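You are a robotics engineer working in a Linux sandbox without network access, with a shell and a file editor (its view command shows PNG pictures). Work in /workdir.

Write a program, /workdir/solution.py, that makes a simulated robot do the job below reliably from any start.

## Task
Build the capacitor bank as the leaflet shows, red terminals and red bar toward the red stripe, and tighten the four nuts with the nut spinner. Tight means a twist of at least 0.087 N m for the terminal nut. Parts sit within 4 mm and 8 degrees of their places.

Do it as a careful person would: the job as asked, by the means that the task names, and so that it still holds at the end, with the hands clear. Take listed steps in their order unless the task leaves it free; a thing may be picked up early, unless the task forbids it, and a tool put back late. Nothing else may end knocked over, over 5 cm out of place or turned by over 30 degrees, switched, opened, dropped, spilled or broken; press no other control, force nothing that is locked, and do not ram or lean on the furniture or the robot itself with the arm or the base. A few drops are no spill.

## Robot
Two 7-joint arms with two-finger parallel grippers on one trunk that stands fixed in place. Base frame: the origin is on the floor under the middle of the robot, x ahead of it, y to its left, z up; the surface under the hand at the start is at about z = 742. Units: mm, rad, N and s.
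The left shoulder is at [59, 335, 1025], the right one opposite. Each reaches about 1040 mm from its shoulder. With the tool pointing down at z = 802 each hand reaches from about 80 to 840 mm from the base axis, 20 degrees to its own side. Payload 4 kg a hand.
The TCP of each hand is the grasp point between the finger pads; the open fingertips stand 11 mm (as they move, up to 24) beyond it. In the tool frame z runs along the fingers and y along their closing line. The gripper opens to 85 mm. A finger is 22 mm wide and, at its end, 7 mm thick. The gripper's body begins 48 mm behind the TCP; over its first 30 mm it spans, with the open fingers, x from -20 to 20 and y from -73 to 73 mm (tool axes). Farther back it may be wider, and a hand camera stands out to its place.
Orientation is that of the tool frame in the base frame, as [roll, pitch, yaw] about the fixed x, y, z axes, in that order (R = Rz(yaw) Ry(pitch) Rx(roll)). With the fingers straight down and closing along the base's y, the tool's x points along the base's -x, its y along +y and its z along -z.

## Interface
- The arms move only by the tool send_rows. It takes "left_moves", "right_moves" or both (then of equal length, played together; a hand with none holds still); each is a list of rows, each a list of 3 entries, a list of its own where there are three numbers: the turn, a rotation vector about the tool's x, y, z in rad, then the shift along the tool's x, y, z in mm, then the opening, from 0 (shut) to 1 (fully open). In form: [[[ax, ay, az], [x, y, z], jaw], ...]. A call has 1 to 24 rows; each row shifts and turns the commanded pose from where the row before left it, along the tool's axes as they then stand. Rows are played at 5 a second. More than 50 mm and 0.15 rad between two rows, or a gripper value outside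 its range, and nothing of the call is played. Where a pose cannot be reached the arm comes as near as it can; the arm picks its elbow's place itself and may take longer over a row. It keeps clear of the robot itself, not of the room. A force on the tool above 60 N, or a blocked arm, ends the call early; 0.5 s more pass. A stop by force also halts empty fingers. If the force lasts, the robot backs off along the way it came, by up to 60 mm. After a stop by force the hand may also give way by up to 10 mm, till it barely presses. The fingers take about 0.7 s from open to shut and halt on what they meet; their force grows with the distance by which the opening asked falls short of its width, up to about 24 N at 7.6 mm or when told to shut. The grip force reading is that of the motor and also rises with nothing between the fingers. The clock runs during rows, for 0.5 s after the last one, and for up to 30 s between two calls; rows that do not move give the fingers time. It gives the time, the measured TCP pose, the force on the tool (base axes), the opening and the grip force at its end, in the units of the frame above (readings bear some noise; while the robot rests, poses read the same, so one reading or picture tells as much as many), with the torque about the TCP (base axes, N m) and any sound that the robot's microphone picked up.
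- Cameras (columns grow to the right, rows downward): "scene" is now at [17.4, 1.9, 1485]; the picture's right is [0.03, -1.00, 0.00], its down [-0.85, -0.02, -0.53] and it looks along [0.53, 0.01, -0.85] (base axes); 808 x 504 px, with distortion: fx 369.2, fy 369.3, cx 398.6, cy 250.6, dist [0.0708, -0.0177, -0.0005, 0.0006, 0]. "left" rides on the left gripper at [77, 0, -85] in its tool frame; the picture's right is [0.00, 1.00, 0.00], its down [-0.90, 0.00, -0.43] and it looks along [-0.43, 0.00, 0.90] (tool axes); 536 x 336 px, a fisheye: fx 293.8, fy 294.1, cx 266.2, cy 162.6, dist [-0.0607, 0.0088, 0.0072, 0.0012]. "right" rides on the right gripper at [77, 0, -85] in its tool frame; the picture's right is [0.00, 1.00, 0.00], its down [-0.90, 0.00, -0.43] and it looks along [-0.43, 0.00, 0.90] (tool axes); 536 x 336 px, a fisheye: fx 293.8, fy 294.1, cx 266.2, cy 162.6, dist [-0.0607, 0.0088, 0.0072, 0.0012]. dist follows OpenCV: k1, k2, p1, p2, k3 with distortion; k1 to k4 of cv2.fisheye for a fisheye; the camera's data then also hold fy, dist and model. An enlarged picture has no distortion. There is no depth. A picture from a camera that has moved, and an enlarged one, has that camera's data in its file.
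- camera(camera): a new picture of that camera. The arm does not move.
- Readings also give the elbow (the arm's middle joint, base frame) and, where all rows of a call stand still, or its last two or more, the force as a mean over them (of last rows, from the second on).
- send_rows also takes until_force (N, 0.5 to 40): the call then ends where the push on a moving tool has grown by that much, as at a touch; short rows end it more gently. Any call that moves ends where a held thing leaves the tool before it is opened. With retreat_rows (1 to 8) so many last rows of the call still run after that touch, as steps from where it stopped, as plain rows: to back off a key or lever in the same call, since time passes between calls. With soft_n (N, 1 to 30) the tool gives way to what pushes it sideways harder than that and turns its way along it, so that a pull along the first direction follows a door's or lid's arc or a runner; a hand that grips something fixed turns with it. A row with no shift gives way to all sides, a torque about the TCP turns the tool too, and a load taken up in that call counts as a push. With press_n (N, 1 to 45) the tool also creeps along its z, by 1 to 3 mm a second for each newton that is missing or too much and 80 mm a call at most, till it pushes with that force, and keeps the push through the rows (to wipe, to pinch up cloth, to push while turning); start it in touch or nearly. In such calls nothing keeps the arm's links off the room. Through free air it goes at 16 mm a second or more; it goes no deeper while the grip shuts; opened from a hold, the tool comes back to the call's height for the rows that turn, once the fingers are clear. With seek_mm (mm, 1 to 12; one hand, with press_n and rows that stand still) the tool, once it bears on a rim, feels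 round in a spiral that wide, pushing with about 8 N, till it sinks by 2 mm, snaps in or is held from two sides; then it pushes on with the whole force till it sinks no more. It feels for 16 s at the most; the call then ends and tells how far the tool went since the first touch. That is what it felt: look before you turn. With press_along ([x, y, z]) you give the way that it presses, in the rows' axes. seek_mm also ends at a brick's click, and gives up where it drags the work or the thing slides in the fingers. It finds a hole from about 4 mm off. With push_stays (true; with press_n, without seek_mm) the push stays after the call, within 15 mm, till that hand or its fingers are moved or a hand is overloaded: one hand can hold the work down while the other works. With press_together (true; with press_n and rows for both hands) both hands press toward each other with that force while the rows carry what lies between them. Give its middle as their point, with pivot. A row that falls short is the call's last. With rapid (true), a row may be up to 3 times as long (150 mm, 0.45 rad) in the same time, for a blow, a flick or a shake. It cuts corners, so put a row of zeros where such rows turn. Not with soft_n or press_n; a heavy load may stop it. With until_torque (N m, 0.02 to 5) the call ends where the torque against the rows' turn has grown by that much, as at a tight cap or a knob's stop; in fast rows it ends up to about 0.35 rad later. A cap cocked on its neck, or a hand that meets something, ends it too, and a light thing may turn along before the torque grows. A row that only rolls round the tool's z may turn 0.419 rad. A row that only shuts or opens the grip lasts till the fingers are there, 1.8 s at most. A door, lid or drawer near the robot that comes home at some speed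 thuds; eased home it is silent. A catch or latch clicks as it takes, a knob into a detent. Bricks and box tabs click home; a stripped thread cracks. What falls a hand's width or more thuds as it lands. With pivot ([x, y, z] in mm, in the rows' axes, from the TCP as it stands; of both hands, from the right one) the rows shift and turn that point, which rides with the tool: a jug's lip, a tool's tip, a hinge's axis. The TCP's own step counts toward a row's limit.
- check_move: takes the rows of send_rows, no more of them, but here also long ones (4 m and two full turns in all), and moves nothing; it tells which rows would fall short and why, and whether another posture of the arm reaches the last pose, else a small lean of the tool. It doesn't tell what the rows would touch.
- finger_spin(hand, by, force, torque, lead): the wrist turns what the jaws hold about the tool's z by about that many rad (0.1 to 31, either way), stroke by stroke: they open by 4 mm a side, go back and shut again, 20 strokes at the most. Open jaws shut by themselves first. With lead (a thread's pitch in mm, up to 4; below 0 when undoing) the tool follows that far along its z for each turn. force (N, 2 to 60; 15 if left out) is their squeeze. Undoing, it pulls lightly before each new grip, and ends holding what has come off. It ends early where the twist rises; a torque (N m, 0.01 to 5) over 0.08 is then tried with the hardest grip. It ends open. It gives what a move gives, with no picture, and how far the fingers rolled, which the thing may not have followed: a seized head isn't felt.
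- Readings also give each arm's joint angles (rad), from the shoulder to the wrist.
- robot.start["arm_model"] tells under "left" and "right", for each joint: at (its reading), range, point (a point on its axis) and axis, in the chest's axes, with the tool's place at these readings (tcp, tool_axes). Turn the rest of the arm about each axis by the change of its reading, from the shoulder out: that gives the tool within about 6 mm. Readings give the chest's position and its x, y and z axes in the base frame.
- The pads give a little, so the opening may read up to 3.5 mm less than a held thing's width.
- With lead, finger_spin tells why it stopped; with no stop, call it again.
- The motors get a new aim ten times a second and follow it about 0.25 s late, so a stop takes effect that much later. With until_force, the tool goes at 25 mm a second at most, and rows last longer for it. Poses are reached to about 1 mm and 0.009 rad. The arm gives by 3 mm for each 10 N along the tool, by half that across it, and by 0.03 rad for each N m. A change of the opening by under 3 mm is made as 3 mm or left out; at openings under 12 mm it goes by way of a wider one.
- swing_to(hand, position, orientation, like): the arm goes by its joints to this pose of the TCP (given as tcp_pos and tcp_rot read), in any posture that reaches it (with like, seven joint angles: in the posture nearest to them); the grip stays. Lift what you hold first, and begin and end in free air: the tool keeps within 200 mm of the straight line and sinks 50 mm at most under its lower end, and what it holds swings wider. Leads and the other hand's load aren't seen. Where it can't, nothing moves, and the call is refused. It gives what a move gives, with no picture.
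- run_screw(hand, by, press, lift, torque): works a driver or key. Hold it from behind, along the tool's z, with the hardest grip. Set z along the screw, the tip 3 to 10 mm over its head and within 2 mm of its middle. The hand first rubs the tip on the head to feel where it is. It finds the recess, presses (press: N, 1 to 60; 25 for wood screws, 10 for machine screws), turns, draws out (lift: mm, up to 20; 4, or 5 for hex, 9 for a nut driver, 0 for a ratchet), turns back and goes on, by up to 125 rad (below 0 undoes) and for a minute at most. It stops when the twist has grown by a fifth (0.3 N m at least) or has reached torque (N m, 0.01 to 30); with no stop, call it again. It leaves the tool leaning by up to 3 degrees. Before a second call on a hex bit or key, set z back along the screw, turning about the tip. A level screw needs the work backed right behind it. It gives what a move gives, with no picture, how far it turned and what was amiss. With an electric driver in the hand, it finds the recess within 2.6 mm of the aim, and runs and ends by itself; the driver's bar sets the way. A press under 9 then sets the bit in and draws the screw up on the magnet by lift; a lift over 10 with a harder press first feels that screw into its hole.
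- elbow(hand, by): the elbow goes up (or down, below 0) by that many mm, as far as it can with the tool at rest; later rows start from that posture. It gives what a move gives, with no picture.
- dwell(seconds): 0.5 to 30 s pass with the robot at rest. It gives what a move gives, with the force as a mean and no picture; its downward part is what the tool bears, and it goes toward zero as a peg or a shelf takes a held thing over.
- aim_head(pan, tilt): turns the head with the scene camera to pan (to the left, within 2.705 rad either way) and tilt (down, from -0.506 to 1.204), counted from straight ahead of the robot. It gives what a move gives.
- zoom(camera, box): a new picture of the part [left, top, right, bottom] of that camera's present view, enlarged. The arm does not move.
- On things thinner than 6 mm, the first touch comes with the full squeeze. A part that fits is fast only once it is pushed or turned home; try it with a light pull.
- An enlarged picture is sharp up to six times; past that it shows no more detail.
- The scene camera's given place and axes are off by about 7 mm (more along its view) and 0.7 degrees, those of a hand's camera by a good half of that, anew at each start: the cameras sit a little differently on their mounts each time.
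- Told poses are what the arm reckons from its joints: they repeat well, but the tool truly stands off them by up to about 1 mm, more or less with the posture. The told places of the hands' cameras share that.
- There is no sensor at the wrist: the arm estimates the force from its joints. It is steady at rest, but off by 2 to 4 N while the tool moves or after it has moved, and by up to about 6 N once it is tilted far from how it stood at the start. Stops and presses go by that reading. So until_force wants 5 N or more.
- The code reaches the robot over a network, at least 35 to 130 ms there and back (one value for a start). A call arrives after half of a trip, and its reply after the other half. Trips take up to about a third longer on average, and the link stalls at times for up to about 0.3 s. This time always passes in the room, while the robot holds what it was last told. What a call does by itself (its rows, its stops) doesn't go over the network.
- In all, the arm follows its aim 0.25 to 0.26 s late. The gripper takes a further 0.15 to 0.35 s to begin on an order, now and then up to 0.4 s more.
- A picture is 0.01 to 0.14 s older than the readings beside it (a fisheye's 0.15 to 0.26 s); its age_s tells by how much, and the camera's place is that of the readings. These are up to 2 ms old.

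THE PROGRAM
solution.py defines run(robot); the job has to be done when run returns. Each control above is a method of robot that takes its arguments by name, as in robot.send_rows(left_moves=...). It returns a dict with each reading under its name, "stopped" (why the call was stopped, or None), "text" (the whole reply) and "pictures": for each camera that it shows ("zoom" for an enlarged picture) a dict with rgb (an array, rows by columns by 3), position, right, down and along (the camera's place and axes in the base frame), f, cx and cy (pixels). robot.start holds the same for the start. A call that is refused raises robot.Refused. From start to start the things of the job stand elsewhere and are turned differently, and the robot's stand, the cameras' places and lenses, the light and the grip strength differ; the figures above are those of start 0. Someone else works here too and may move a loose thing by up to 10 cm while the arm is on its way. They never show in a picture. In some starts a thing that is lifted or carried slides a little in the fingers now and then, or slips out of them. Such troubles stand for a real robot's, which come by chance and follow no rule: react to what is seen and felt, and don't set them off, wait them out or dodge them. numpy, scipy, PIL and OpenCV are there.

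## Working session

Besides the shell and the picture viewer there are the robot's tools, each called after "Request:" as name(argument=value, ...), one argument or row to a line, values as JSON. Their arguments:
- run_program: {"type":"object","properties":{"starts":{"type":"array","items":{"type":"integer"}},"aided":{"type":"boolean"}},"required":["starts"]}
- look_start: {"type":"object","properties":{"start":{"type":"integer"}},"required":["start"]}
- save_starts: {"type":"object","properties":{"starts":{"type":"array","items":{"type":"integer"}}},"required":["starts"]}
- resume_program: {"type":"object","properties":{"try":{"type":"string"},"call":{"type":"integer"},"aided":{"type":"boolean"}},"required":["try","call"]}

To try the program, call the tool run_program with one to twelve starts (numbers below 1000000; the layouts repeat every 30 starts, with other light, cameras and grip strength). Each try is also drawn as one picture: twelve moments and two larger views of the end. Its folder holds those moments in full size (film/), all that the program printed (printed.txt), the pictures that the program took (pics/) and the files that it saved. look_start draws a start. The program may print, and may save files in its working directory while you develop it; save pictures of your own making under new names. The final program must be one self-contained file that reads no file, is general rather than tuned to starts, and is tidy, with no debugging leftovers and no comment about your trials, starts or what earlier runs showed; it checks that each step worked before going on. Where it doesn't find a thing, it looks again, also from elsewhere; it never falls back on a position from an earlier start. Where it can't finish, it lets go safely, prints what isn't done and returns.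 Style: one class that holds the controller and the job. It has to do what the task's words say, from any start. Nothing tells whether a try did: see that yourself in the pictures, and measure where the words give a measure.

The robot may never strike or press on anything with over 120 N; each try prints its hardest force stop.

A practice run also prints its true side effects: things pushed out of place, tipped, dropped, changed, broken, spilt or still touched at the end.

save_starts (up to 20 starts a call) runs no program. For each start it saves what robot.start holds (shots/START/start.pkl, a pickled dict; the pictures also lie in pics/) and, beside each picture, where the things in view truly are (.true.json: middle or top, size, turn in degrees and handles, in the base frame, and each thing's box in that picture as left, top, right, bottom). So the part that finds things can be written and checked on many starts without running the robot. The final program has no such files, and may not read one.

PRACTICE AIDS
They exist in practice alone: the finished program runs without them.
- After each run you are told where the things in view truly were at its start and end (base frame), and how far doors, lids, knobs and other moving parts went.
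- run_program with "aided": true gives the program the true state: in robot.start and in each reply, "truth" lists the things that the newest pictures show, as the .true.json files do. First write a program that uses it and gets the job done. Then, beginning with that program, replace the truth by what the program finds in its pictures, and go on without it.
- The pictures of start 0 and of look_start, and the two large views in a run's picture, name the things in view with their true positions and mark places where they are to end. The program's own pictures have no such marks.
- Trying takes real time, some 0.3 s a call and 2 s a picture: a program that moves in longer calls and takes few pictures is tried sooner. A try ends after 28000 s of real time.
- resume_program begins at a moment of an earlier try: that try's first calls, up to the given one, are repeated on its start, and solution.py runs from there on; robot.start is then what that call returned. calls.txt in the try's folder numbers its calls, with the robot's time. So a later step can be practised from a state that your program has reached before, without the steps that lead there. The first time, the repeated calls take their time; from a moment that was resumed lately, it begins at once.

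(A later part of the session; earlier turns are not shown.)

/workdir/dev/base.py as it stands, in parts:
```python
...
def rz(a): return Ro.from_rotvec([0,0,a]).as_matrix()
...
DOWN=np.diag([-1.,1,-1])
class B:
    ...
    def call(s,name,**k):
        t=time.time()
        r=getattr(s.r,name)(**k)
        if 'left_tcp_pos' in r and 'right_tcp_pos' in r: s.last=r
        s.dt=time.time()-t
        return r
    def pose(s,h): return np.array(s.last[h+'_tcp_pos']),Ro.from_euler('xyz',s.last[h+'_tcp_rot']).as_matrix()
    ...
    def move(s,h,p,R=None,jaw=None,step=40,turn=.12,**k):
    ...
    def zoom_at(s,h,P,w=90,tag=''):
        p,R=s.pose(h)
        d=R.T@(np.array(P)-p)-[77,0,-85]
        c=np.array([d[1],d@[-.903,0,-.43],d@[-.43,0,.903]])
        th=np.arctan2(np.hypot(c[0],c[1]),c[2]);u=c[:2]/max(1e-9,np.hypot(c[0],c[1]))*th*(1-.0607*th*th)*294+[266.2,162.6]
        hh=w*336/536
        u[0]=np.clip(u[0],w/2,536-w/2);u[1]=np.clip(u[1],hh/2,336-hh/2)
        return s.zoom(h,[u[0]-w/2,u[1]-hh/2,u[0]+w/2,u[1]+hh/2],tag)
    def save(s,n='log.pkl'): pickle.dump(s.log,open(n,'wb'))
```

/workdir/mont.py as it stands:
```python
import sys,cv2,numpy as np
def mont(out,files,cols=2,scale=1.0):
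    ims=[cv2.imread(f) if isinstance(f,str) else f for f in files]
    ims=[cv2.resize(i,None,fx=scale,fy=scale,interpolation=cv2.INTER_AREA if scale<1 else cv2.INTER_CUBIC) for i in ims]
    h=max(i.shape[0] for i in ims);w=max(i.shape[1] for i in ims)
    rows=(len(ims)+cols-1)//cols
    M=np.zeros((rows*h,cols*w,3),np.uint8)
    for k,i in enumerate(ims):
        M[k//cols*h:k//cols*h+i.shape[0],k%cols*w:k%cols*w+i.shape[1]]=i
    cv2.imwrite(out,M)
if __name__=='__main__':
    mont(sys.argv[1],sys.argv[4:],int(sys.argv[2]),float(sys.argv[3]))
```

```bash
cd /workdir; ls runs/003_start1/pics runs/003_start1; python3 mont.py /tmp/a.png 3 1 runs/003_start1/pics/*_zoom.png
```

```text
runs/003_start1:
calls.txt
film
film.png
log.pkl
pics
printed.txt
solution.py

runs/003_start1/pics:
000_left.json
000_left.png
000_right.json
000_right.png
000_scene.json
000_scene.png
003_zoom.json
003_zoom.png
006_zoom.json
006_zoom.png
008_zoom.json
008_zoom.png
011_zoom.json
011_zoom.png
013_zoom.json
013_zoom.png
016_zoom.json
016_zoom.png
018_zoom.json
018_zoom.png
021_zoom.json
021_zoom.png
023_zoom.json
023_zoom.png
026_zoom.json
026_zoom.png
```

View /tmp/a.png

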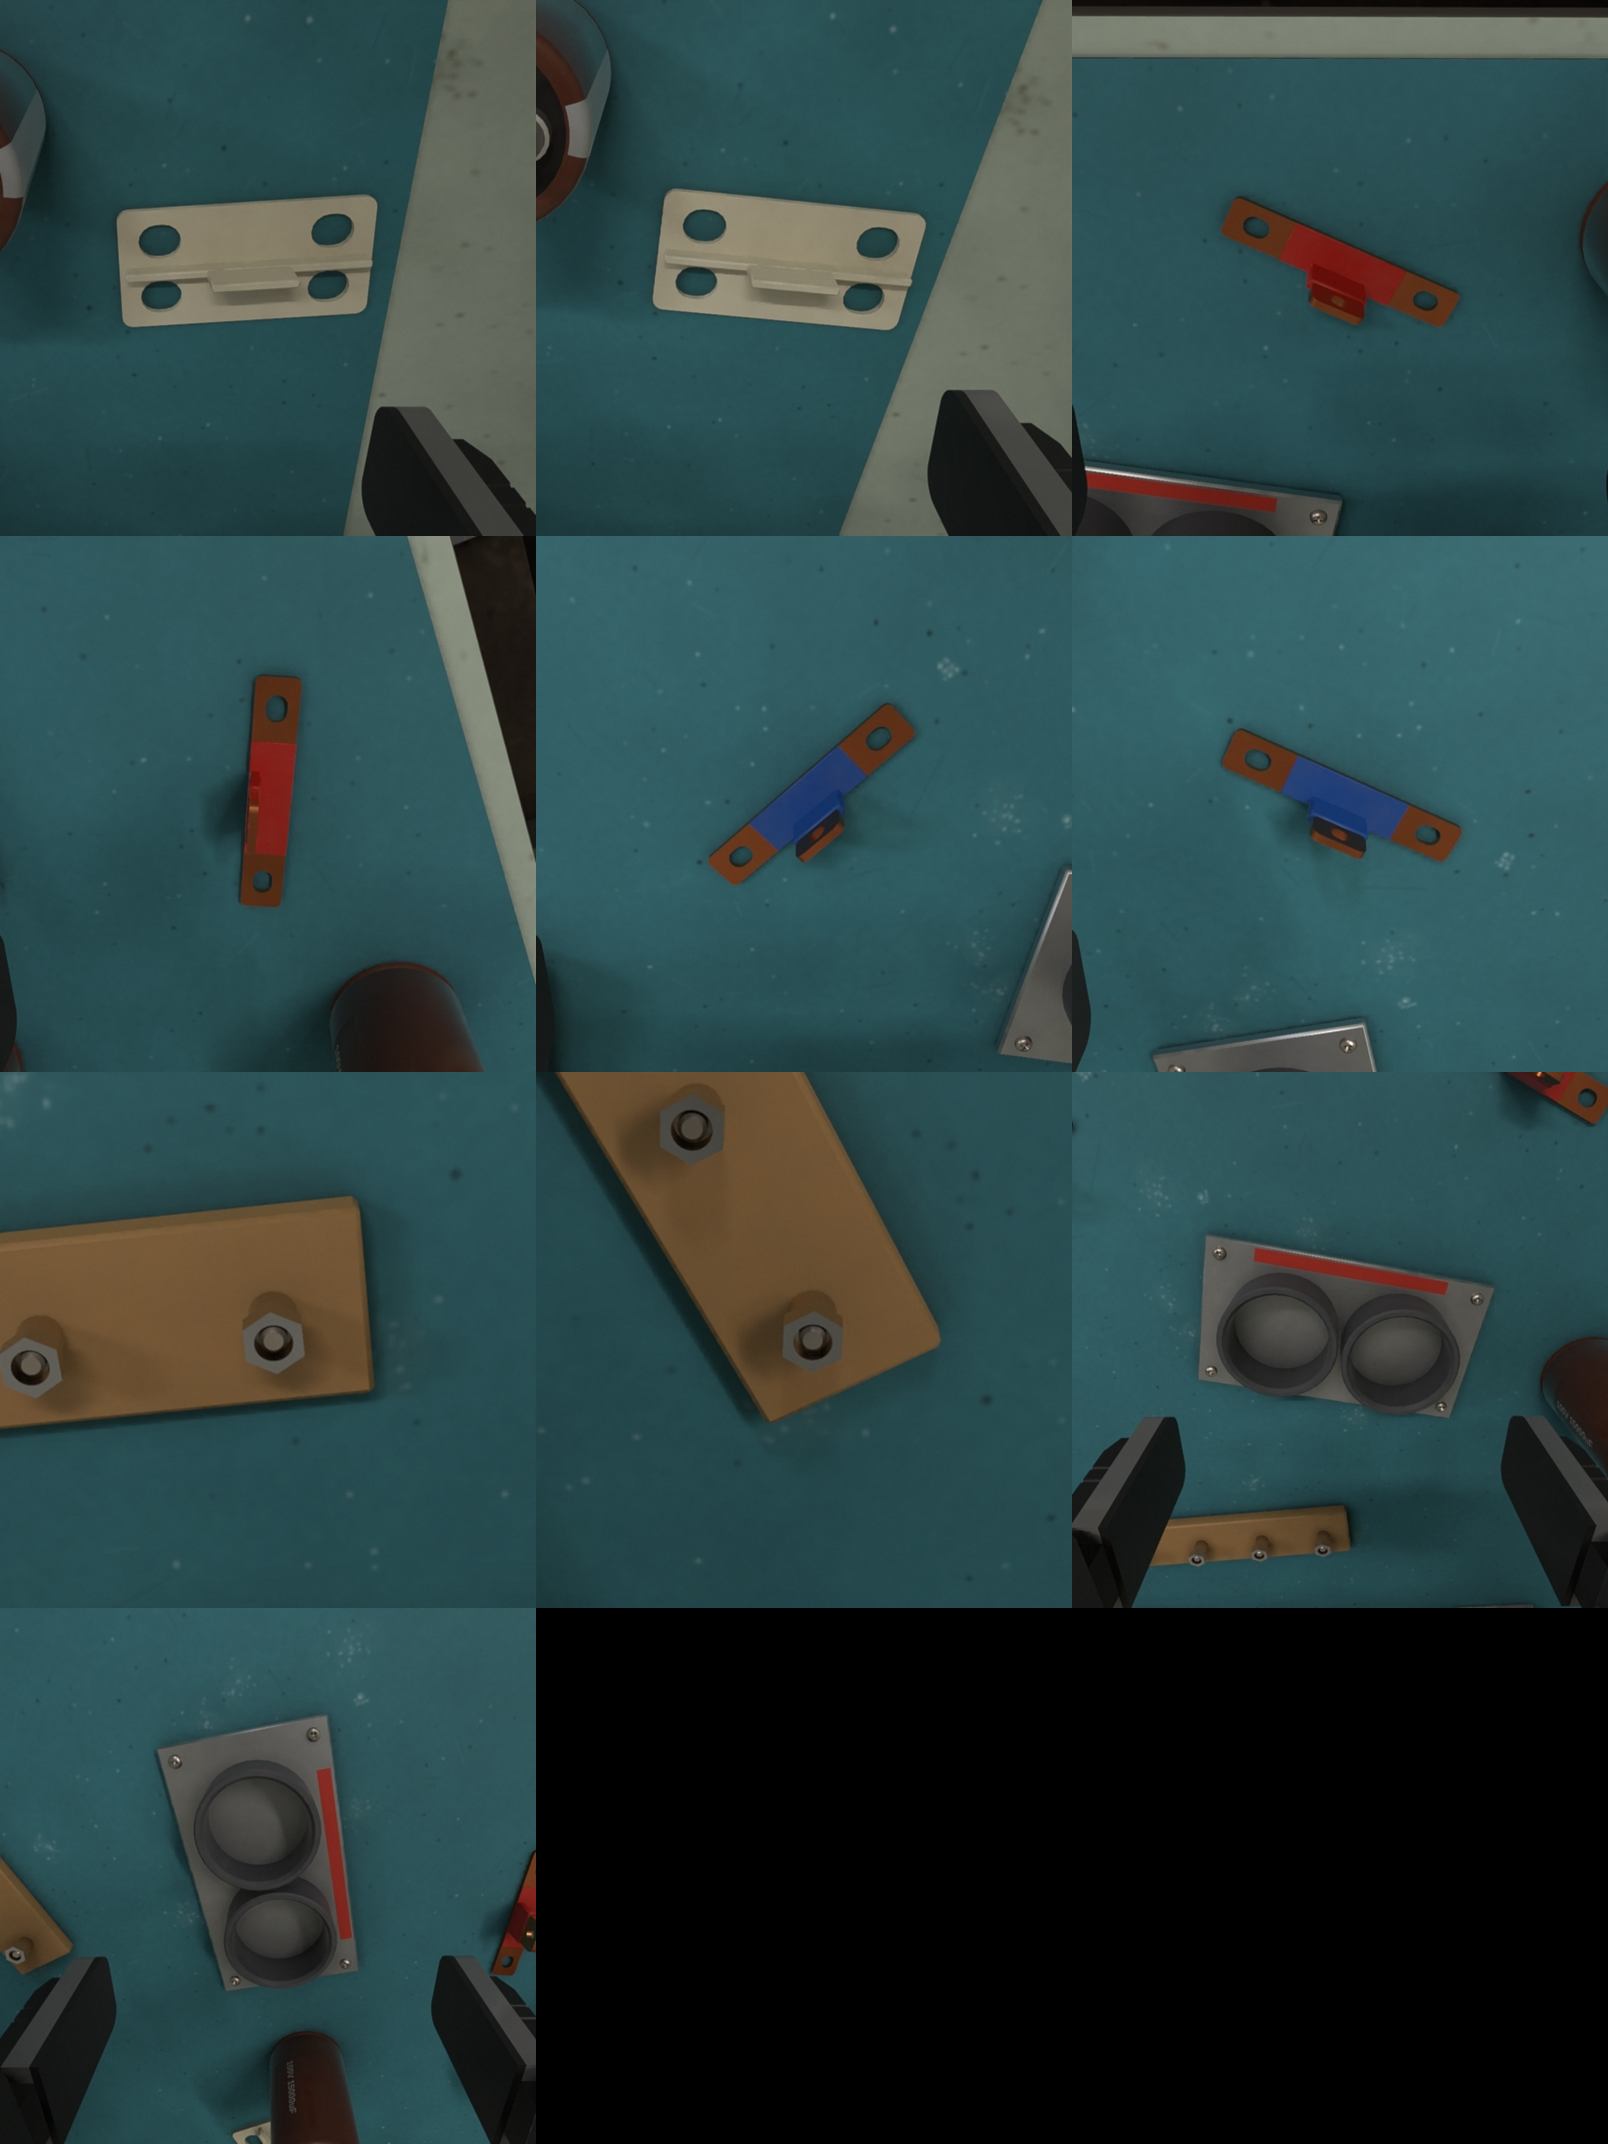

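```bash
cd /workdir; python3 - <<'E'
import json,pickle,numpy as np
from scipy.spatial.transform import Rotation as Ro
np.set_printoptions(precision=4,suppress=True,linewidth=200)
L=pickle.load(open('runs/003_start1/log.pkl','rb'))
for e in L:
    d=e['last'];h='right';p=e['pic']
    R=Ro.from_euler('xyz',d[h+'_tcp_rot']).as_matrix()
    print(e['tag'][:8],(R.T@(p['position']-d[h+'_tcp_pos'])).round(1),R.T@p['right'],R.T@p['along'],p['f'],p['cx'],p['cy'],p['rgb'].shape,p['age_s'],d.get("right joints allow a turn about the tool's z of"),d['right_joint angles'])
print(L[0]['truth'])
E
cat runs/003_start1/calls.txt | head -5
```

```text
cream in [ 77.3  -0.1 -85.8] [ 0.0006  1.     -0.0004] [-0.4307  0.0007  0.9025] 694.4 107.3 293.5 (536, 536, 3) 0.17 [5.236, -0.873] [0.972, 1.306, -0.258, 0.061, 0.257, 1.772, 2.155]
cream in [ 77.    0.1 -86. ] [0.0001 1.     0.0008] [-0.4292 -0.0007  0.9032] 709.3 131.9 274.4 (536, 536, 3) 0.181 [5.411, -0.698] [0.974, 1.318, -0.223, 0.04, 0.222, 1.773, 2.335]
red bus  [ 76.9   0.  -86. ] [-0.0005  1.      0.0009] [-0.4291 -0.001   0.9034] 734.5 265.6 278.8 (536, 536, 3) 0.189 [4.189, -1.92] [1.04, 0.672, -0.257, 1.477, 0.188, 1.016, 1.803]
red bus  [ 77.3   0.5 -85.9] [-0.001   1.     -0.0004] [-0.4298 -0.      0.9029] 734.9 267.1 275.4 (536, 536, 3) 0.191 [5.585, -0.698] [0.808, 0.709, -0.572, 1.52, 0.421, 1.038, 2.855]
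blue bus [ 77.1   0.1 -85.9] [-0.0002  1.      0.0007] [-0.4294 -0.0007  0.9031] 734.9 269.2 277.1 (536, 536, 3) 0.173 [6.283, -2.094] [0.564, 0.344, -0.304, 2.075, 0.148, 0.738, 2.178]
blue bus [ 77.1  -0.  -86.2] [-0.0004  1.      0.0009] [-0.4299 -0.001   0.9029] 735.8 269.5 271.9 (536, 536, 3) 0.188 [6.283, -0.873] [0.042, 0.499, -0.929, 2.066, 0.538, 0.845, 3.058]
terminal [ 77.5  -0.1 -85.7] [-0.0004  1.      0.0005] [-0.4307 -0.0006  0.9025] 1402.3 264.2 285.6 (536, 536, 3) 0.169 [5.934, -1.047] [0.463, 0.913, -0.565, 1.035, 0.45, 1.307, 2.176]
terminal [ 77.3   1.  -85.2] [0.0003 1.     0.    ] [-0.4305  0.0001  0.9026] 1402.3 262.9 285.6 (536, 536, 3) 0.184 [6.283, 0.0] [0.213, 1.271, -1.56, 1.049, 1.307, 1.709, 3.061]
capacito [ 77.   -0.2 -86. ] [0.0014 1.     0.0003] [-0.4302  0.0003  0.9028] 446.4 265.3 270.9 (536, 536, 3) 0.176 [6.109, -1.745] [0.286, 1.143, -1.463, 1.47, 1.136, 1.52, 1.424]
capacito [ 77.2  -0.1 -86.2] [-0.002   1.     -0.0008] [-0.4304 -0.0001  0.9027] 445.4 268.0 274.9 (536, 536, 3) 0.178 [6.283, -0.524] [0.218, 1.244, -1.623, 1.499, 1.251, 1.642, 2.608]
[{'name': 'capacitor clamp plate', 'centre': [405.0, 76.0, 756.0], 'size': [150.0, 84.0, 29.0], 'yaw': -100.0, 'tilt': 0, 'foot_top_z': [742.0, 771.0]}, {'name': 'brown stud capacitor', 'centre': [432.0, 217.0, 790.0], 'size': [50.0, 50.0, 96.0], 'yaw': 10.0, 'tilt': 0, 'foot_top_z': [742.0, 838.0]}, {'name': 'brown stud capacitor', 'centre': [265.0, 259.0, 790.0], 'size': [50.0, 50.0, 96.0], 'yaw': 57.0, 'tilt': 0, 'foot_top_z': [742.0, 838.0]}, {'name': 'cream insulating barrier', 'centre': [484.0, 313.0, 753.0], 'size': [92.0, 46.0, 22.0], 'yaw': -86.0, 'tilt': 0, 'foot_top_z': [742.0, 764.0]}, {'name': 'red bus bar', 'centre': [277.0, 156.0, 755.0], 'size': [82.0, 14.0, 27.0], 'yaw':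 65.0, 'tilt': 0, 'foot_top_z': [742.0, 769.0]}, {'name': 'blue bus bar', 'centre': [324.0, -80.0, 755.0], 'size': [82.0, 14.0, 27.0], 'yaw': 133.0, 'tilt': 0, 'foot_top_z': [742.0, 769.0]}, {'name': 'terminal nut', 'centre': [551.0, 65.0, 760.0], 'size': [10.0, 12.0, 5.0], 'yaw': -84.0, 'tilt': 0, 'foot_top_z': [758.0, 762.0]}, {'name': 'terminal nut', 'centre': [556.0, 23.0, 760.0], 'size': [10.0, 12.0, 5.0], 'yaw': -84.0, 'tilt': 0, 'foot_top_z': [758.0, 762.0]}, {'name': 'terminal nut', 'centre': [560.0, -18.0, 760.0], 'size': [10.0, 12.0, 5.0], 'yaw': -84.0, 'tilt': 0, 'foot_top_z': [758.0, 762.0]}, {'name': 'terminal nut', 'centre': [565.0, -60.0, 760.0], 'size': [10.0, 12.0, 5.0], 'yaw': -84.0, 'tilt': 0, 'foot_top_z': [758.0, 762.0]}, {'name': 'wooden peg holder', 'centre': [558.0, 3.0, 752.0], 'size': [160.0, 36.0, 20.0], 'yaw': -84.0, 'tilt': 0, 'foot_top_z': [742.0, 762.0]}, {'name': 'capacitor bank leaflet', 'centre': [744.0, 23.0, 874.0], 'size': [420.0, 193.0, 265.0], 'yaw': -86.0, 'tilt': 0, 'foot_top_z': [742.0, 1007.0]}]
1 1.2 s send_rows
2 4.0 s send_rows
3 4.0 s zoom
4 5.5 s send_rows
5 5.5 s zoom
```

```bash
cd /workdir; cat > dev/e2.py <<'E'
def run(robot):
    b=B(robot)
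    b.move('left',[400,420,1050],DOWN)
    h='right'
    P=np.array([400,-50,900.])
    b.move(h,P,DOWN)
    def st(tag,r): print(tag,np.array(r[h+'_tcp_pos'])-P,r[h+'_tcp_rot'],r[h+'_force'],r[h+'_width'],r['t'])
    for i in range(2): st('dwell',b.call('dwell',seconds=.5))
    for i in range(2): st('zero',b.call('send_rows',right_moves=[[[0,0,0],[0,0,0],1]]))
    for i in range(5): st('x-.3',b.call('send_rows',right_moves=[[[0,0,0],[.3,0,0],1]]))
    for i in range(5): st('x+.3',b.call('send_rows',right_moves=[[[0,0,0],[-.3,0,0],1]]))
    for i in range(3): st('y+.5',b.call('send_rows',right_moves=[[[0,0,0],[0,.5,0],1]]))
    for i in range(3): st('y-.5',b.call('send_rows',right_moves=[[[0,0,0],[0,-.5,0],1]]))
    for i in range(3): st('z-5',b.call('send_rows',right_moves=[[[0,0,0],[0,0,5],1]]))
    for i in range(3): st('z+5',b.call('send_rows',right_moves=[[[0,0,0],[0,0,-5],1]]))
    for d in([40,0,0],[0,40,0],[-40,0,0],[0,-40,0]):
        st('big',b.call('send_rows',right_moves=[[[0,0,0],d,1]]))
        st('dwell',b.call('dwell',seconds=.5))
        for i in range(2):
            Q=np.round((np.array(b.last[h+'_tcp_pos'])-P)/40)*40+P
            b.move(h,Q,DOWN)
    for j in(.5,.2,.1,.05,0,.05,.1,.15):
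        st('jaw %g'%j,b.call('send_rows',right_moves=[[[0,0,0],[0,0,0],j]]))
    r=b.call('check_move',right_moves=[[[0,0,0],[0,600,0],1]]);print(r)
    r=b.call('check_move',right_moves=[[[0,0,3],[0,0,0],1]]);print(r)
    r=b.call('check_move',right_moves=[[[0,0,-3],[0,0,0],1]]);print(r)
E
cat dev/base.py dev/e2.py > solution.py
```

```text
(no output)
```

Request:
run_program(
  starts=[1],
)

```text
start 1: the program ran to its end; ended at 47 s after 55 calls; force stops 0; side effects: none; picture: runs/004_start1/film.png
truly, at the start (base frame, mm): capacitor clamp plate middle [405.0, 76.0, 756.0], turned -100.0 degrees; brown stud capacitor middle [432.0, 217.0, 790.0], turned 10.0 degrees; brown stud capacitor middle [265.0, 259.0, 790.0], turned 57.0 degrees; cream insulating barrier middle [484.0, 313.0, 753.0], turned -86.0 degrees; red bus bar middle [277.0, 156.0, 755.0], turned 65.0 degrees; blue bus bar middle [324.0, -80.0, 755.0], turned 133.0 degrees; terminal nut middle [551.0, 65.0, 760.0], turned -84.0 degrees; terminal nut middle [556.0, 23.0, 760.0], turned -84.0 degrees; terminal nut middle [560.0, -18.0, 760.0], turned -84.0 degrees; terminal nut middle [565.0, -60.0, 760.0], turned -84.0 degrees; wooden peg holder middle [558.0, 3.0, 752.0], turned -84.0 degrees; nut spinner middle [495.0, -202.0, 757.0], turned -7.0 degrees; capacitor bank leaflet middle [744.0, 23.0, 874.0], turned -86.0 degrees; yellow test lead middle [395.0, -373.0, 744.0]; green test lead middle [285.0, -373.0, 744.0]; tested charger middle [632.0, -400.0, 786.0], turned -90.0 degrees
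truly, at the end (base frame, mm): capacitor clamp plate middle [405.0, 76.0, 756.0], turned -100.0 degrees; brown stud capacitor middle [432.0, 217.0, 790.0], turned 10.0 degrees; brown stud capacitor middle [265.0, 259.0, 790.0], turned 57.0 degrees; cream insulating barrier middle [484.0, 313.0, 753.0], turned -86.0 degrees; red bus bar middle [277.0, 156.0, 755.0], turned 65.0 degrees; blue bus bar middle [324.0, -80.0, 755.0], turned 133.0 degrees; terminal nut middle [551.0, 65.0, 760.0], turned -84.0 degrees; terminal nut middle [556.0, 23.0, 760.0], turned -84.0 degrees; terminal nut middle [560.0, -18.0, 760.0], turned -84.0 degrees; terminal nut middle [565.0, -60.0, 760.0], turned -84.0 degrees; wooden peg holder middle [558.0, 3.0, 752.0], turned -84.0 degrees; nut spinner middle [495.0, -202.0, 757.0], turned -7.0 degrees; capacitor bank leaflet middle [744.0, 23.0, 874.0], turned -86.0 degrees; yellow test lead middle [395.0, -373.0, 744.0]; green test lead middle [285.0, -373.0, 744.0]; tested charger middle [632.0, -400.0, 786.0], turned -90.0 degrees
1.5, -0.8, -0.5] 85.1 28.4
move right [360. -10. 900.] err [ 1.1 -0.2  0.9] [-0.001  0.    -0.   ] F [-1.5, -0.6, -2.0] w 85.1 q7 2.15 t 29.1 dt 1.0 []
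move right [360. -10. 900.] err [-0.6  0.5 -0.6] [-0.001  0.    -0.   ] F [-0.9, 2.0, -0.2] w 85.1 q7 2.147 t 29.9 dt 0.9 []
big [-0.6 40.7 -0.9] [3.141, -0.002, -3.14] [-0.7, -0.5, -1.0] 85.1 30.7
dwell [-0.7 40.4 -0.8] [3.141, 0.0, 3.142] [-0.4, -0.1, 0.2] 85.1 31.7
move right [400. -10. 900.] err [ 0.6 -0.5  0.2] [-0.001  0.    -0.   ] F [-3.1, -1.6, 0.2] w 85.1 q7 2.211 t 32.5 dt 1.0 []
move right [400. -10. 900.] err [-0.9  0.6  0.2] [-0.001  0.    -0.   ] F [-1.9, 0.0, -0.4] w 85.1 q7 2.208 t 33.3 dt 1.8 []
big [-1.1  0.5 -0.1] [3.138, 0.0, -3.14] [0.6, 0.5, -0.9] 85.1 34.0
dwell [-0.7  0.7 -0.1] [-3.142, 0.0, 3.142] [-0.1, 0.9, -1.4] 85.1 35.1
move right [400. -50. 900.] err [ 0.4 -0.3  0. ] [-0.  0. -0.] F [0.1, -1.5, -0.5] w 85.1 q7 2.272 t 35.9 dt 1.1 []
move right [400. -50. 900.] err [ 0.3 -0.3 -0.1] [-0.  0. -0.] F [0.0, -1.5, -0.5] w 85.1 q7 2.272 t 36.6 dt 1.1 []
jaw 0.5 [-0.5 -0.4  0. ] [-3.142, 0.0, 3.142] [-0.2, 0.2, -2.1] 42.9 38.5
jaw 0.2 [-0.5 -0.4 -0.1] [-3.142, 0.0, 3.142] [-0.1, 0.2, -2.0] 16.7 39.6
jaw 0.1 [-0.5 -0.4 -0.1] [-3.142, 0.0, 3.142] [0.0, 0.2, -2.2] 7.7 40.9
jaw 0.05 [-0.5 -0.4 -0.1] [-3.142, 0.0, 3.142] [-0.1, 0.2, -2.1] 3.3 42.5
jaw 0 [-0.5 -0.4 -0.1] [-3.142, 0.0, 3.142] [-0.2, 0.1, -1.9] 0.0 43.7
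jaw 0.05 [-0.5 -0.4 -0.1] [-3.142, 0.0, 3.142] [-0.1, 0.0, -2.2] 4.0 44.9
jaw 0.1 [-0.5 -0.4 -0.1] [-3.142, 0.0, 3.142] [-0.1, 0.2, -2.1] 7.9 46.0
jaw 0.15 [-0.5 -0.4 -0.1] [-3.142, 0.0, 3.142] [-0.1, 0.4, -2.0] 12.8 47.2
{'stopped': None, 'text': 'right hand would fall short: row 1 (row 1: joint 4 at its end (1 is at the shoulder); short by 255.0 mm and 0.0 rad; no clear posture reaches the last pose from here)', 'right hand would fall short': 'row 1 (row 1: joint 4 at its end (1 is at the shoulder); short by 255.0 mm and 0.0 rad; no clear posture reaches the last pose from here)', 'pictures': {}}
{'stopped': None, 'text': 'every row is in reach', 'every row is in reach': '', 'pictures': {}}
{'stopped': None, 'text': 'right hand would fall short: row 1 (row 1: joint 6, 7 at its end (1 is at the shoulder); short by 2.0 mm and 1.204 rad; another posture of the arm reaches the last pose)', 'right hand would fall short': 'row 1 (row 1: joint 6, 7 at its end (1 is at the shoulder); short by 2.0 mm and 1.204 rad; another posture of the arm reaches the last pose)', 'pictures': {}}
```

```bash
cd /workdir; cat runs/004*/printed.txt | cut -c1-900
```

```text
move left [ 400  420 1050] err [ 0.5 -0.1 -0.5] [ 0.002 -0.005  0.002] F [0.6, -0.7, -1.1] w 85.1 q7 -2.639 t 1.2 dt 1.4 []
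move right [400. -50. 900.] err [0.  0.  0.1] [-0.001  0.    -0.   ] F [-1.7, -1.0, -1.1] w 85.1 q7 2.272 t 2.5 dt 1.6 []
dwell [0.2 0.  0.3] [3.141, 0.0, 3.142] [-1.8, -1.2, -1.4] 85.1 3.6
dwell [0.2 0.  0.3] [3.141, 0.0, 3.142] [-1.8, -1.1, -1.3] 85.1 4.6
zero [0.2 0.  0.3] [3.141, 0.0, 3.142] [-1.8, -1.2, -1.3] 85.1 5.4
zero [0.2 0.  0.3] [3.141, 0.0, 3.142] [-1.9, -1.2, -1.4] 85.1 6.1
x-.3 [0.2 0.  0.3] [3.141, 0.0, 3.142] [-1.7, -1.1, -1.3] 85.1 6.9
x-.3 [-0.9 -0.4  0.2] [3.141, 0.0, 3.142] [-0.6, 0.1, -0.2] 85.1 7.7
x-.3 [-0.8 -0.4  0.2] [3.141, 0.0, 3.142] [-0.4, 0.0, -0.3] 85.1 8.4
x-.3 [-0.8 -0.4  0.1] [3.141, 0.0, 3.142] [-0.5, 0.0, -0.2] 85.1 9.2
x-.3 [-0.8 -0.4  0.2] [3.141, 0.0, 3.142] [-0.5, 0.0, 0.0] 85.1 9.9
x+.3 [-0.8 -0.4  0.2] [3.141, 0.0, 3.142] [-0.6, 0.0, -0.2] 85.1 10.9
x+.3 [-0.8 -0.4  0.2] [3.141, 0.0, 3.142] [-0.5, -0.1, -0.2] 85.1 11.7
x+.3 [-0.8 -0.4  0.2] [3.141, 0.0, 3.142] [-0.6, 0.1, -0.2] 85.1 12.4
x+.3 [0.1 0.  0.1] [3.141, 0.0, 3.142] [-1.2, 0.7, -1.3] 85.1 13.2
x+.3 [-0.1 -0.1  0. ] [3.141, 0.0, 3.142] [-1.1, 0.8, -1.3] 85.1 14.0
y+.5 [ 0.  -0.1  0.1] [3.141, 0.0, 3.142] [-1.0, 0.7, -1.4] 85.1 14.7
y+.5 [-0.1  0.8  0.2] [3.141, 0.0, 3.142] [-1.8, -0.2, 0.2] 85.1 15.5
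y+.5 [-0.2  0.7  0.1] [3.141, 0.0, 3.142] [-1.6, -0.1, 0.3] 85.1 16.2
y-.5 [-0.1  0.7  0.2] [3.141, 0.0, 3.142] [-1.6, 0.0, 0.1] 85.1 17.0
y-.5 [-0.1  0.7  0.2] [3.141, 0.0, 3.142] [-1.7, -0.1, 0.2] 85.1 17.9
y-.5 [-0.1 -0.1  0.1] [3.141, 0.0, 3.142] [-2.7, 0.7, -0.8] 85.1 18.7
z-5 [-0.3 -0.3 -5. ] [3.141, 0.0, 3.142] [0.4, -1.1, -1.3] 85.1 19.5
z-5 [ 0.6  0.3 -9.8] [3.141, 0.0, 3.142] [-1.2, -0.7, -0.5] 85.1 20.2
z-5 [ -0.7   0.  -15. ] [3.141, 0.0, 3.142] [-2.2, -0.5, -1.3] 85.1 21.0
z+5 [ 0.6  0.  -9.3] [3.14, 0.0, 3.142] [-2.7, 1.3, 0.9] 85.1 21.7
z+5 [-0.3 -0.4 -4.9] [3.141, 0.0, 3.142] [-1.4, 1.8, -0.3] 85.1 22.5
z+5 [0.  0.  0.4] [3.14, 0.002, 3.142] [-0.1, -0.8, -3.0] 85.1 23.2
big [-40.7  -0.6  -0.2] [3.141, 0.002, 3.142] [-1.8, 0.1, 0.0] 85.1 24.0
dwell [-40.2  -0.4   0. ] [3.141, 0.0, 3.142] [-0.7, 0.5, -0.5] 85.1 25.1
move right [360. -50. 900.] err [-0.2  0.6  0.2] [-0.001  0.    -0.   ] F [0.1, -0.1, -0.6] w 85.1 q7 2.203 t 25.8 dt 0.9 []
move right [360. -50. 900.] err [-0.1 -0.5 -0.2] [-0.001  0.    -0.   ] F [-1.0, -0.2, 0.2] w 85.1 q7 2.206 t 26.6 dt 0.8 []
big [-39.9  39.8  -0.6] [-3.14, 0.0, 3.142] [-0.9, -0.4, -0.8] 85.1 27.3
dwell [-40.1  39.6  -0.2] [3.141, 0.0, 3.142] [-1.5, -0.8, -0.5] 85.1 28.4
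move right [360. -10. 900.] err [ 1.1 -0.2  0.9] [-0.001  0.    -0.   ] F [-1.5, -0.6, -2.0] w 85.1 q7 2.15 t 29.1 dt 1.0 []
move right [360. -10. 900.] err [-0.6  0.5 -0.6] [-0.001  0.    -0.   ] F [-0.9, 2.0, -0.2] w 85.1 q7 2.147 t 29.9 dt 0.9 []
big [-0.6 40.7 -0.9] [3.141, -0.002, -3.14] [-0.7, -0.5, -1.0] 85.1 30.7
dwell [-0.7 40.4 -0.8] [3.141, 0.0, 3.142] [-0.4, -0.1, 0.2] 85.1 31.7
move right [400. -10. 900.] err [ 0.6 -0.5  0.2] [-0.001  0.    -0.   ] F [-3.1, -1.6, 0.2] w 85.1 q7 2.211 t 32.5 dt 1.0 []
move right [400. -10. 900.] err [-0.9  0.6  0.2] [-0.001  0.    -0.   ] F [-1.9, 0.0, -0.4] w 85.1 q7 2.208 t 33.3 dt 1.8 []
big [-1.1  0.5 -0.1] [3.138, 0.0, -3.14] [0.6, 0.5, -0.9] 85.1 34.0
dwell [-0.7  0.7 -0.1] [-3.142, 0.0, 3.142] [-0.1, 0.9, -1.4] 85.1 35.1
move right [400. -50. 900.] err [ 0.4 -0.3  0. ] [-0.  0. -0.] F [0.1, -1.5, -0.5] w 85.1 q7 2.272 t 35.9 dt 1.1 []
move right [400. -50. 900.] err [ 0.3 -0.3 -0.1] [-0.  0. -0.] F [0.0, -1.5, -0.5] w 85.1 q7 2.272 t 36.6 dt 1.1 []
jaw 0.5 [-0.5 -0.4  0. ] [-3.142, 0.0, 3.142] [-0.2, 0.2, -2.1] 42.9 38.5
jaw 0.2 [-0.5 -0.4 -0.1] [-3.142, 0.0, 3.142] [-0.1, 0.2, -2.0] 16.7 39.6
jaw 0.1 [-0.5 -0.4 -0.1] [-3.142, 0.0, 3.142] [0.0, 0.2, -2.2] 7.7 40.9
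jaw 0.05 [-0.5 -0.4 -0.1] [-3.142, 0.0, 3.142] [-0.1, 0.2, -2.1] 3.3 42.5
jaw 0 [-0.5 -0.4 -0.1] [-3.142, 0.0, 3.142] [-0.2, 0.1, -1.9] 0.0 43.7
jaw 0.05 [-0.5 -0.4 -0.1] [-3.142, 0.0, 3.142] [-0.1, 0.0, -2.2] 4.0 44.9
jaw 0.1 [-0.5 -0.4 -0.1] [-3.142, 0.0, 3.142] [-0.1, 0.2, -2.1] 7.9 46.0
jaw 0.15 [-0.5 -0.4 -0.1] [-3.142, 0.0, 3.142] [-0.1, 0.4, -2.0] 12.8 47.2
{'stopped': None, 'text': 'right hand would fall short: row 1 (row 1: joint 4 at its end (1 is at the shoulder); short by 255.0 mm and 0.0 rad; no clear posture reaches the last pose from here)', 'right hand would fall short': 'row 1 (row 1: joint 4 at its end (1 is at the shoulder); short by 255.0 mm and 0.0 rad; no clear posture reaches the last pose from here)', 'pictures': {}}
{'stopped': None, 'text': 'every row is in reach', 'every row is in reach': '', 'pictures': {}}
{'stopped': None, 'text': 'right hand would fall short: row 1 (row 1: joint 6, 7 at its end (1 is at the shoulder); short by 2.0 mm and 1.204 rad; another posture of the arm reaches the last pose)', 'right hand would fall short': 'row 1 (row 1: joint 6, 7 at its end (1 is at the shoulder); short by 2.0 mm and 1.204 rad; another posture of the arm reaches the last pose)', 'pictures': {}}
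```

```bash
cd /workdir; cat >> dev/base.py <<'E'
SH={'left':np.array([59,335.]),'right':np.array([59,-335.])}
def wrap(a): return (a+np.pi)%(2*np.pi)-np.pi
def down(phi): return rz(phi-np.pi)@DOWN
def az(h,p): return np.arctan2(p[1]-SH[h][1],p[0]-SH[h][0])
class C(B):
    def __init__(s,robot):
        B.__init__(s,robot); s.cmd={h:s.pose(h) for h in SH}
    def path(s,h,poses,jaw=None,**k):
        rows=[];p0,R0=s.cmd[h]
        if jaw is not None: s.jaw[h]=jaw
        for p,R in poses:
            rows.append([[float(x) for x in Ro.from_matrix(R0.T@R).as_rotvec()],[float(x) for x in R0.T@(p-p0)],float(s.jaw[h])]);p0,R0=p,R
        for i in range(0,len(rows),24):
            r=s.call('send_rows',**{h+'_moves':rows[i:i+24]},**k)
            if r['stopped']: print('STOP',r['stopped']);break
        s.cmd[h]=(p0,R0)
        q,Q=s.pose(h)
        if r['stopped'] or np.linalg.norm(q-p0)>3 or k: s.cmd[h]=(q,Q)
        if s.verbose: print('mv',h,p0,'err',q-p0,Ro.from_matrix(R0.T@Q).as_rotvec(),'F',r[h+'_force'],'w',r[h+'_width'],'q',r[h+'_joint angles'],'t',r['t'])
        return r
    verbose=True
    def go(s,h,p,phi=None,q7=None,step=45,**k):
        p=np.array(p,float);p0,R0=s.cmd[h]
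        f0=np.arctan2(R0[1,0],R0[0,0]); now=s.last[h+'_joint angles'][6]
        a0=wrap(f0-az(h,p0)-now)+now
        if q7 is None: q7=wrap((f0 if phi is None else phi)-az(h,p))
        f0=a0+az(h,p0);f1=q7+az(h,p)
        n=int(max(1,np.ceil(np.linalg.norm(p-p0)/step),np.ceil(abs(f1-f0)/.14)))
        return s.path(h,[(p0+(p-p0)*t,down(f0+(f1-f0)*t)) for t in np.arange(1,n+1)/n],**k)
    def line(s,h,p,R=None,step=45,turn=.14,**k):
        p=np.array(p,float);p0,R0=s.cmd[h]
        if R is None:R=R0
        rv=Ro.from_matrix(R0.T@R).as_rotvec()
        n=int(max(1,np.ceil(np.linalg.norm(p-p0)/step),np.ceil(np.linalg.norm(rv)/turn)))
        return s.path(h,[(p0+(p-p0)*t,R0@Ro.from_rotvec(rv*t).as_matrix()) for t in np.arange(1,n+1)/n],**k)
    def grip(s,h,w):
        return s.path(h,[s.cmd[h]],jaw=w/85)
    def rest(s): return s.call('dwell',seconds=.5)
E
cat > dev/e3.py <<'E'
def run(robot):
    b=C(robot)
    c=np.array([405,76,750.])
    park={'left':[300,520,1000],'right':[300,-520,1000]}
    for h in park:
        b.call('elbow',hand=h,by=100); b.cmd[h]=b.pose(h); print(b.last[h+'_joint angles'])
        b.go(h,park[h],q7=1.5 if b.last[h+'_joint angles'][6]>0 else -1.5)
    for h in ('right','left'):
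        for q7 in np.linspace(2.7,-2.7,7):
            b.go(h,[405,76,900],q7=q7);b.rest()
            b.zoom_at(h,c,270,'roll')
        for d,z,q7 in(((60,0),880,-2),((-60,0),880,-1),((0,60),960,0),((0,-60),960,1),((0,0),1020,2),((0,0),870,2)):
            b.go(h,[405+d[0],76+d[1],z],q7=q7);b.rest()
            b.zoom_at(h,c,270,'shift')
        b.go(h,[405,76,920],q7=0);p,R=b.cmd[h]
        for rv in([.4,0,0],[-.4,0,0],[0,.4,0],[0,-.4,0]):
            Q=R@Ro.from_rotvec(rv).as_matrix()
            b.line(h,c-Q[:,2]*170,Q);b.rest()
            b.zoom_at(h,c,270,'tilt')
        b.line(h,p,R)
        b.go(h,park[h],q7=0)
    b.save()
E
cat dev/base.py dev/e3.py > solution.py
```

```text
(no output)
```

Request:
run_program(
  starts=[1],
  aided=true,
)

```text
start 1: the program ran to its end; ended at 115 s after 114 calls; force stops 0; side effects: none; picture: runs/005_start1/film.png
truly, at the start (base frame, mm): capacitor clamp plate middle [405.0, 76.0, 756.0], turned -100.0 degrees; brown stud capacitor middle [432.0, 217.0, 790.0], turned 10.0 degrees; brown stud capacitor middle [265.0, 259.0, 790.0], turned 57.0 degrees; cream insulating barrier middle [484.0, 313.0, 753.0], turned -86.0 degrees; red bus bar middle [277.0, 156.0, 755.0], turned 65.0 degrees; blue bus bar middle [324.0, -80.0, 755.0], turned 133.0 degrees; terminal nut middle [551.0, 65.0, 760.0], turned -84.0 degrees; terminal nut middle [556.0, 23.0, 760.0], turned -84.0 degrees; terminal nut middle [560.0, -18.0, 760.0], turned -84.0 degrees; terminal nut middle [565.0, -60.0, 760.0], turned -84.0 degrees; wooden peg holder middle [558.0, 3.0, 752.0], turned -84.0 degrees; nut spinner middle [495.0, -202.0, 757.0], turned -7.0 degrees; capacitor bank leaflet middle [744.0,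 23.0, 874.0], turned -86.0 degrees; yellow test lead middle [395.0, -373.0, 744.0]; green test lead middle [285.0, -373.0, 744.0]; tested charger middle [632.0, -400.0, 786.0], turned -90.0 degrees
truly, at the end (base frame, mm): capacitor clamp plate middle [405.0, 76.0, 756.0], turned -100.0 degrees; brown stud capacitor middle [432.0, 217.0, 790.0], turned 10.0 degrees; brown stud capacitor middle [265.0, 259.0, 790.0], turned 57.0 degrees; cream insulating barrier middle [484.0, 313.0, 753.0], turned -86.0 degrees; red bus bar middle [277.0, 156.0, 755.0], turned 65.0 degrees; blue bus bar middle [324.0, -80.0, 755.0], turned 133.0 degrees; terminal nut middle [551.0, 65.0, 760.0], turned -84.0 degrees; terminal nut middle [556.0, 23.0, 760.0], turned -84.0 degrees; terminal nut middle [560.0, -18.0, 760.0], turned -84.0 degrees; terminal nut middle [565.0, -60.0, 760.0], turned -84.0 degrees; wooden peg holder middle [558.0, 3.0, 752.0], turned -84.0 degrees; green banana plug middle [307.0, -522.0, 748.0], turned -90.0 degrees; green banana plug middle [262.0, -522.0, 748.0], turned -91.0 degrees; yellow banana plug middle [372.0, -522.0, 748.0], turned -91.0 degrees; yellow banana plug middle [417.0, -522.0, 748.0], turned -90.0 degrees; green test lead middle [285.0, -373.0, 744.0]
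q [0.34, 1.223, 2.361, 2.004, -0.85, 2.049, -3.063] t 79.9
mv left [405.  76. 900.] err [-41.6 210.   51.1] [ 0.007  0.001 -0.637] F [-1.1, 1.7, -1.0] w 85.1 q [0.937, 1.33, 2.332, 2.098, -0.922, 2.051, -3.058] t 82.8
mv left [405.  76. 900.] err [ 0.5 -0.9  0.5] [0.001 0.005 0.005] F [-1.4, 1.9, -0.8] w 85.1 q [1.438, 1.204, 1.829, 1.813, -1.145, 1.719, -2.48] t 86.7
mv left [465.  76. 880.] err [-9.6  0.8  3.7] [-0.001 -0.     0.135] F [-1.1, 0.7, -1.2] w 85.1 q [1.241, 1.487, 2.066, 1.702, -1.408, 2.049, -3.06] t 89.9
mv left [345.  76. 880.] err [109.    1.5   4. ] [0.001 0.001 0.959] F [-0.9, -0.8, -1.9] w 85.1 q [1.243, 1.487, 2.066, 1.707, -1.405, 2.047, -3.063] t 91.8
mv left [405. 136. 960.] err [ 47.9 -57.5 -75.9] [0.001 0.002 2.173] F [-0.1, -1.0, -2.7] w 85.1 q [1.244, 1.485, 2.068, 1.712, -1.401, 2.047, -3.058] t 93.7
mv left [405.  16. 960.] err [ 47.6  63.4 -76.2] [-0.004  0.016  2.941] F [-0.3, -0.8, -2.6] w 85.1 q [1.243, 1.484, 2.066, 1.721, -1.405, 2.047, -3.058] t 95.6
mv left [ 405.   76. 1020.] err [  47.1    6.1 -135. ] [ 0.009 -0.01  -2.249] F [0.8, -1.2, -2.7] w 85.1 q [1.241, 1.48, 2.066, 1.726, -1.398, 2.046, -3.058] t 98.2
mv left [405.  76. 870.] err [46.1  7.5 14.7] [ 0.009 -0.008 -2.257] F [1.1, -1.5, -2.7] w 85.1 q [1.241, 1.48, 2.068, 1.733, -1.395, 2.046, -3.06] t 100.9
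mv left [405.  76. 920.] err [ 45.5   9.1 -35.5] [0.007 0.023 2.017] F [0.4, -1.8, -1.8] w 85.1 q [1.239, 1.478, 2.066, 1.744, -1.396, 2.044, -3.058] t 102.8
mv left [373.609 137.738 905.251] err [-0.209 -0.538 -0.051] [-0.001 -0.006 -0.002] F [-0.6, 1.0, -1.3] w 85.1 q [1.319, 1.07, 1.963, 2.337, -1.297, 1.719, -2.548] t 104.1
mv left [434.936  20.424 907.845] err [-28.936  54.976  -1.945] [ 0.37  -0.009  0.001] F [-1.4, 0.2, -0.2] w 85.1 q [1.351, 1.436, 2.105, 1.798, -1.279, 2.047, -3.061] t 106.6
mv left [462.943 109.745 906.217] err [-7.743 -3.145  0.283] [ 0.001 -0.044  0.003] F [-2.5, -1.7, -0.3] w 85.1 q [1.009, 1.22, 1.682, 1.522, -1.216, 2.054, -3.061] t 108.9
mv left [345.602  48.418 906.879] err [34.998 19.882 -1.079] [0.002 0.238 0.005] F [0.0, 1.3, -0.6] w 85.1 q [1.47, 1.546, 2.269, 1.936, -1.295, 2.049, -3.063] t 111.6
mv left [450.5  85.1 884.5] err [-0.4 -0.2 -0.3] [-0.002  0.004  0.003] F [-1.2, -0.1, -0.8] w 85.1 q [1.251, 1.447, 2.025, 1.742, -1.372, 2.002, -3.063] t 113.8
mv left [ 300.  520. 1000.] err [ 149.2 -430.6 -114.9] [ 0.01  -0.033 -2.993] F [0.5, -0.8, -0.6] w 85.1 q [1.236, 1.478, 2.07, 1.759, -1.391, 2.047, -3.063] t 114.5
```

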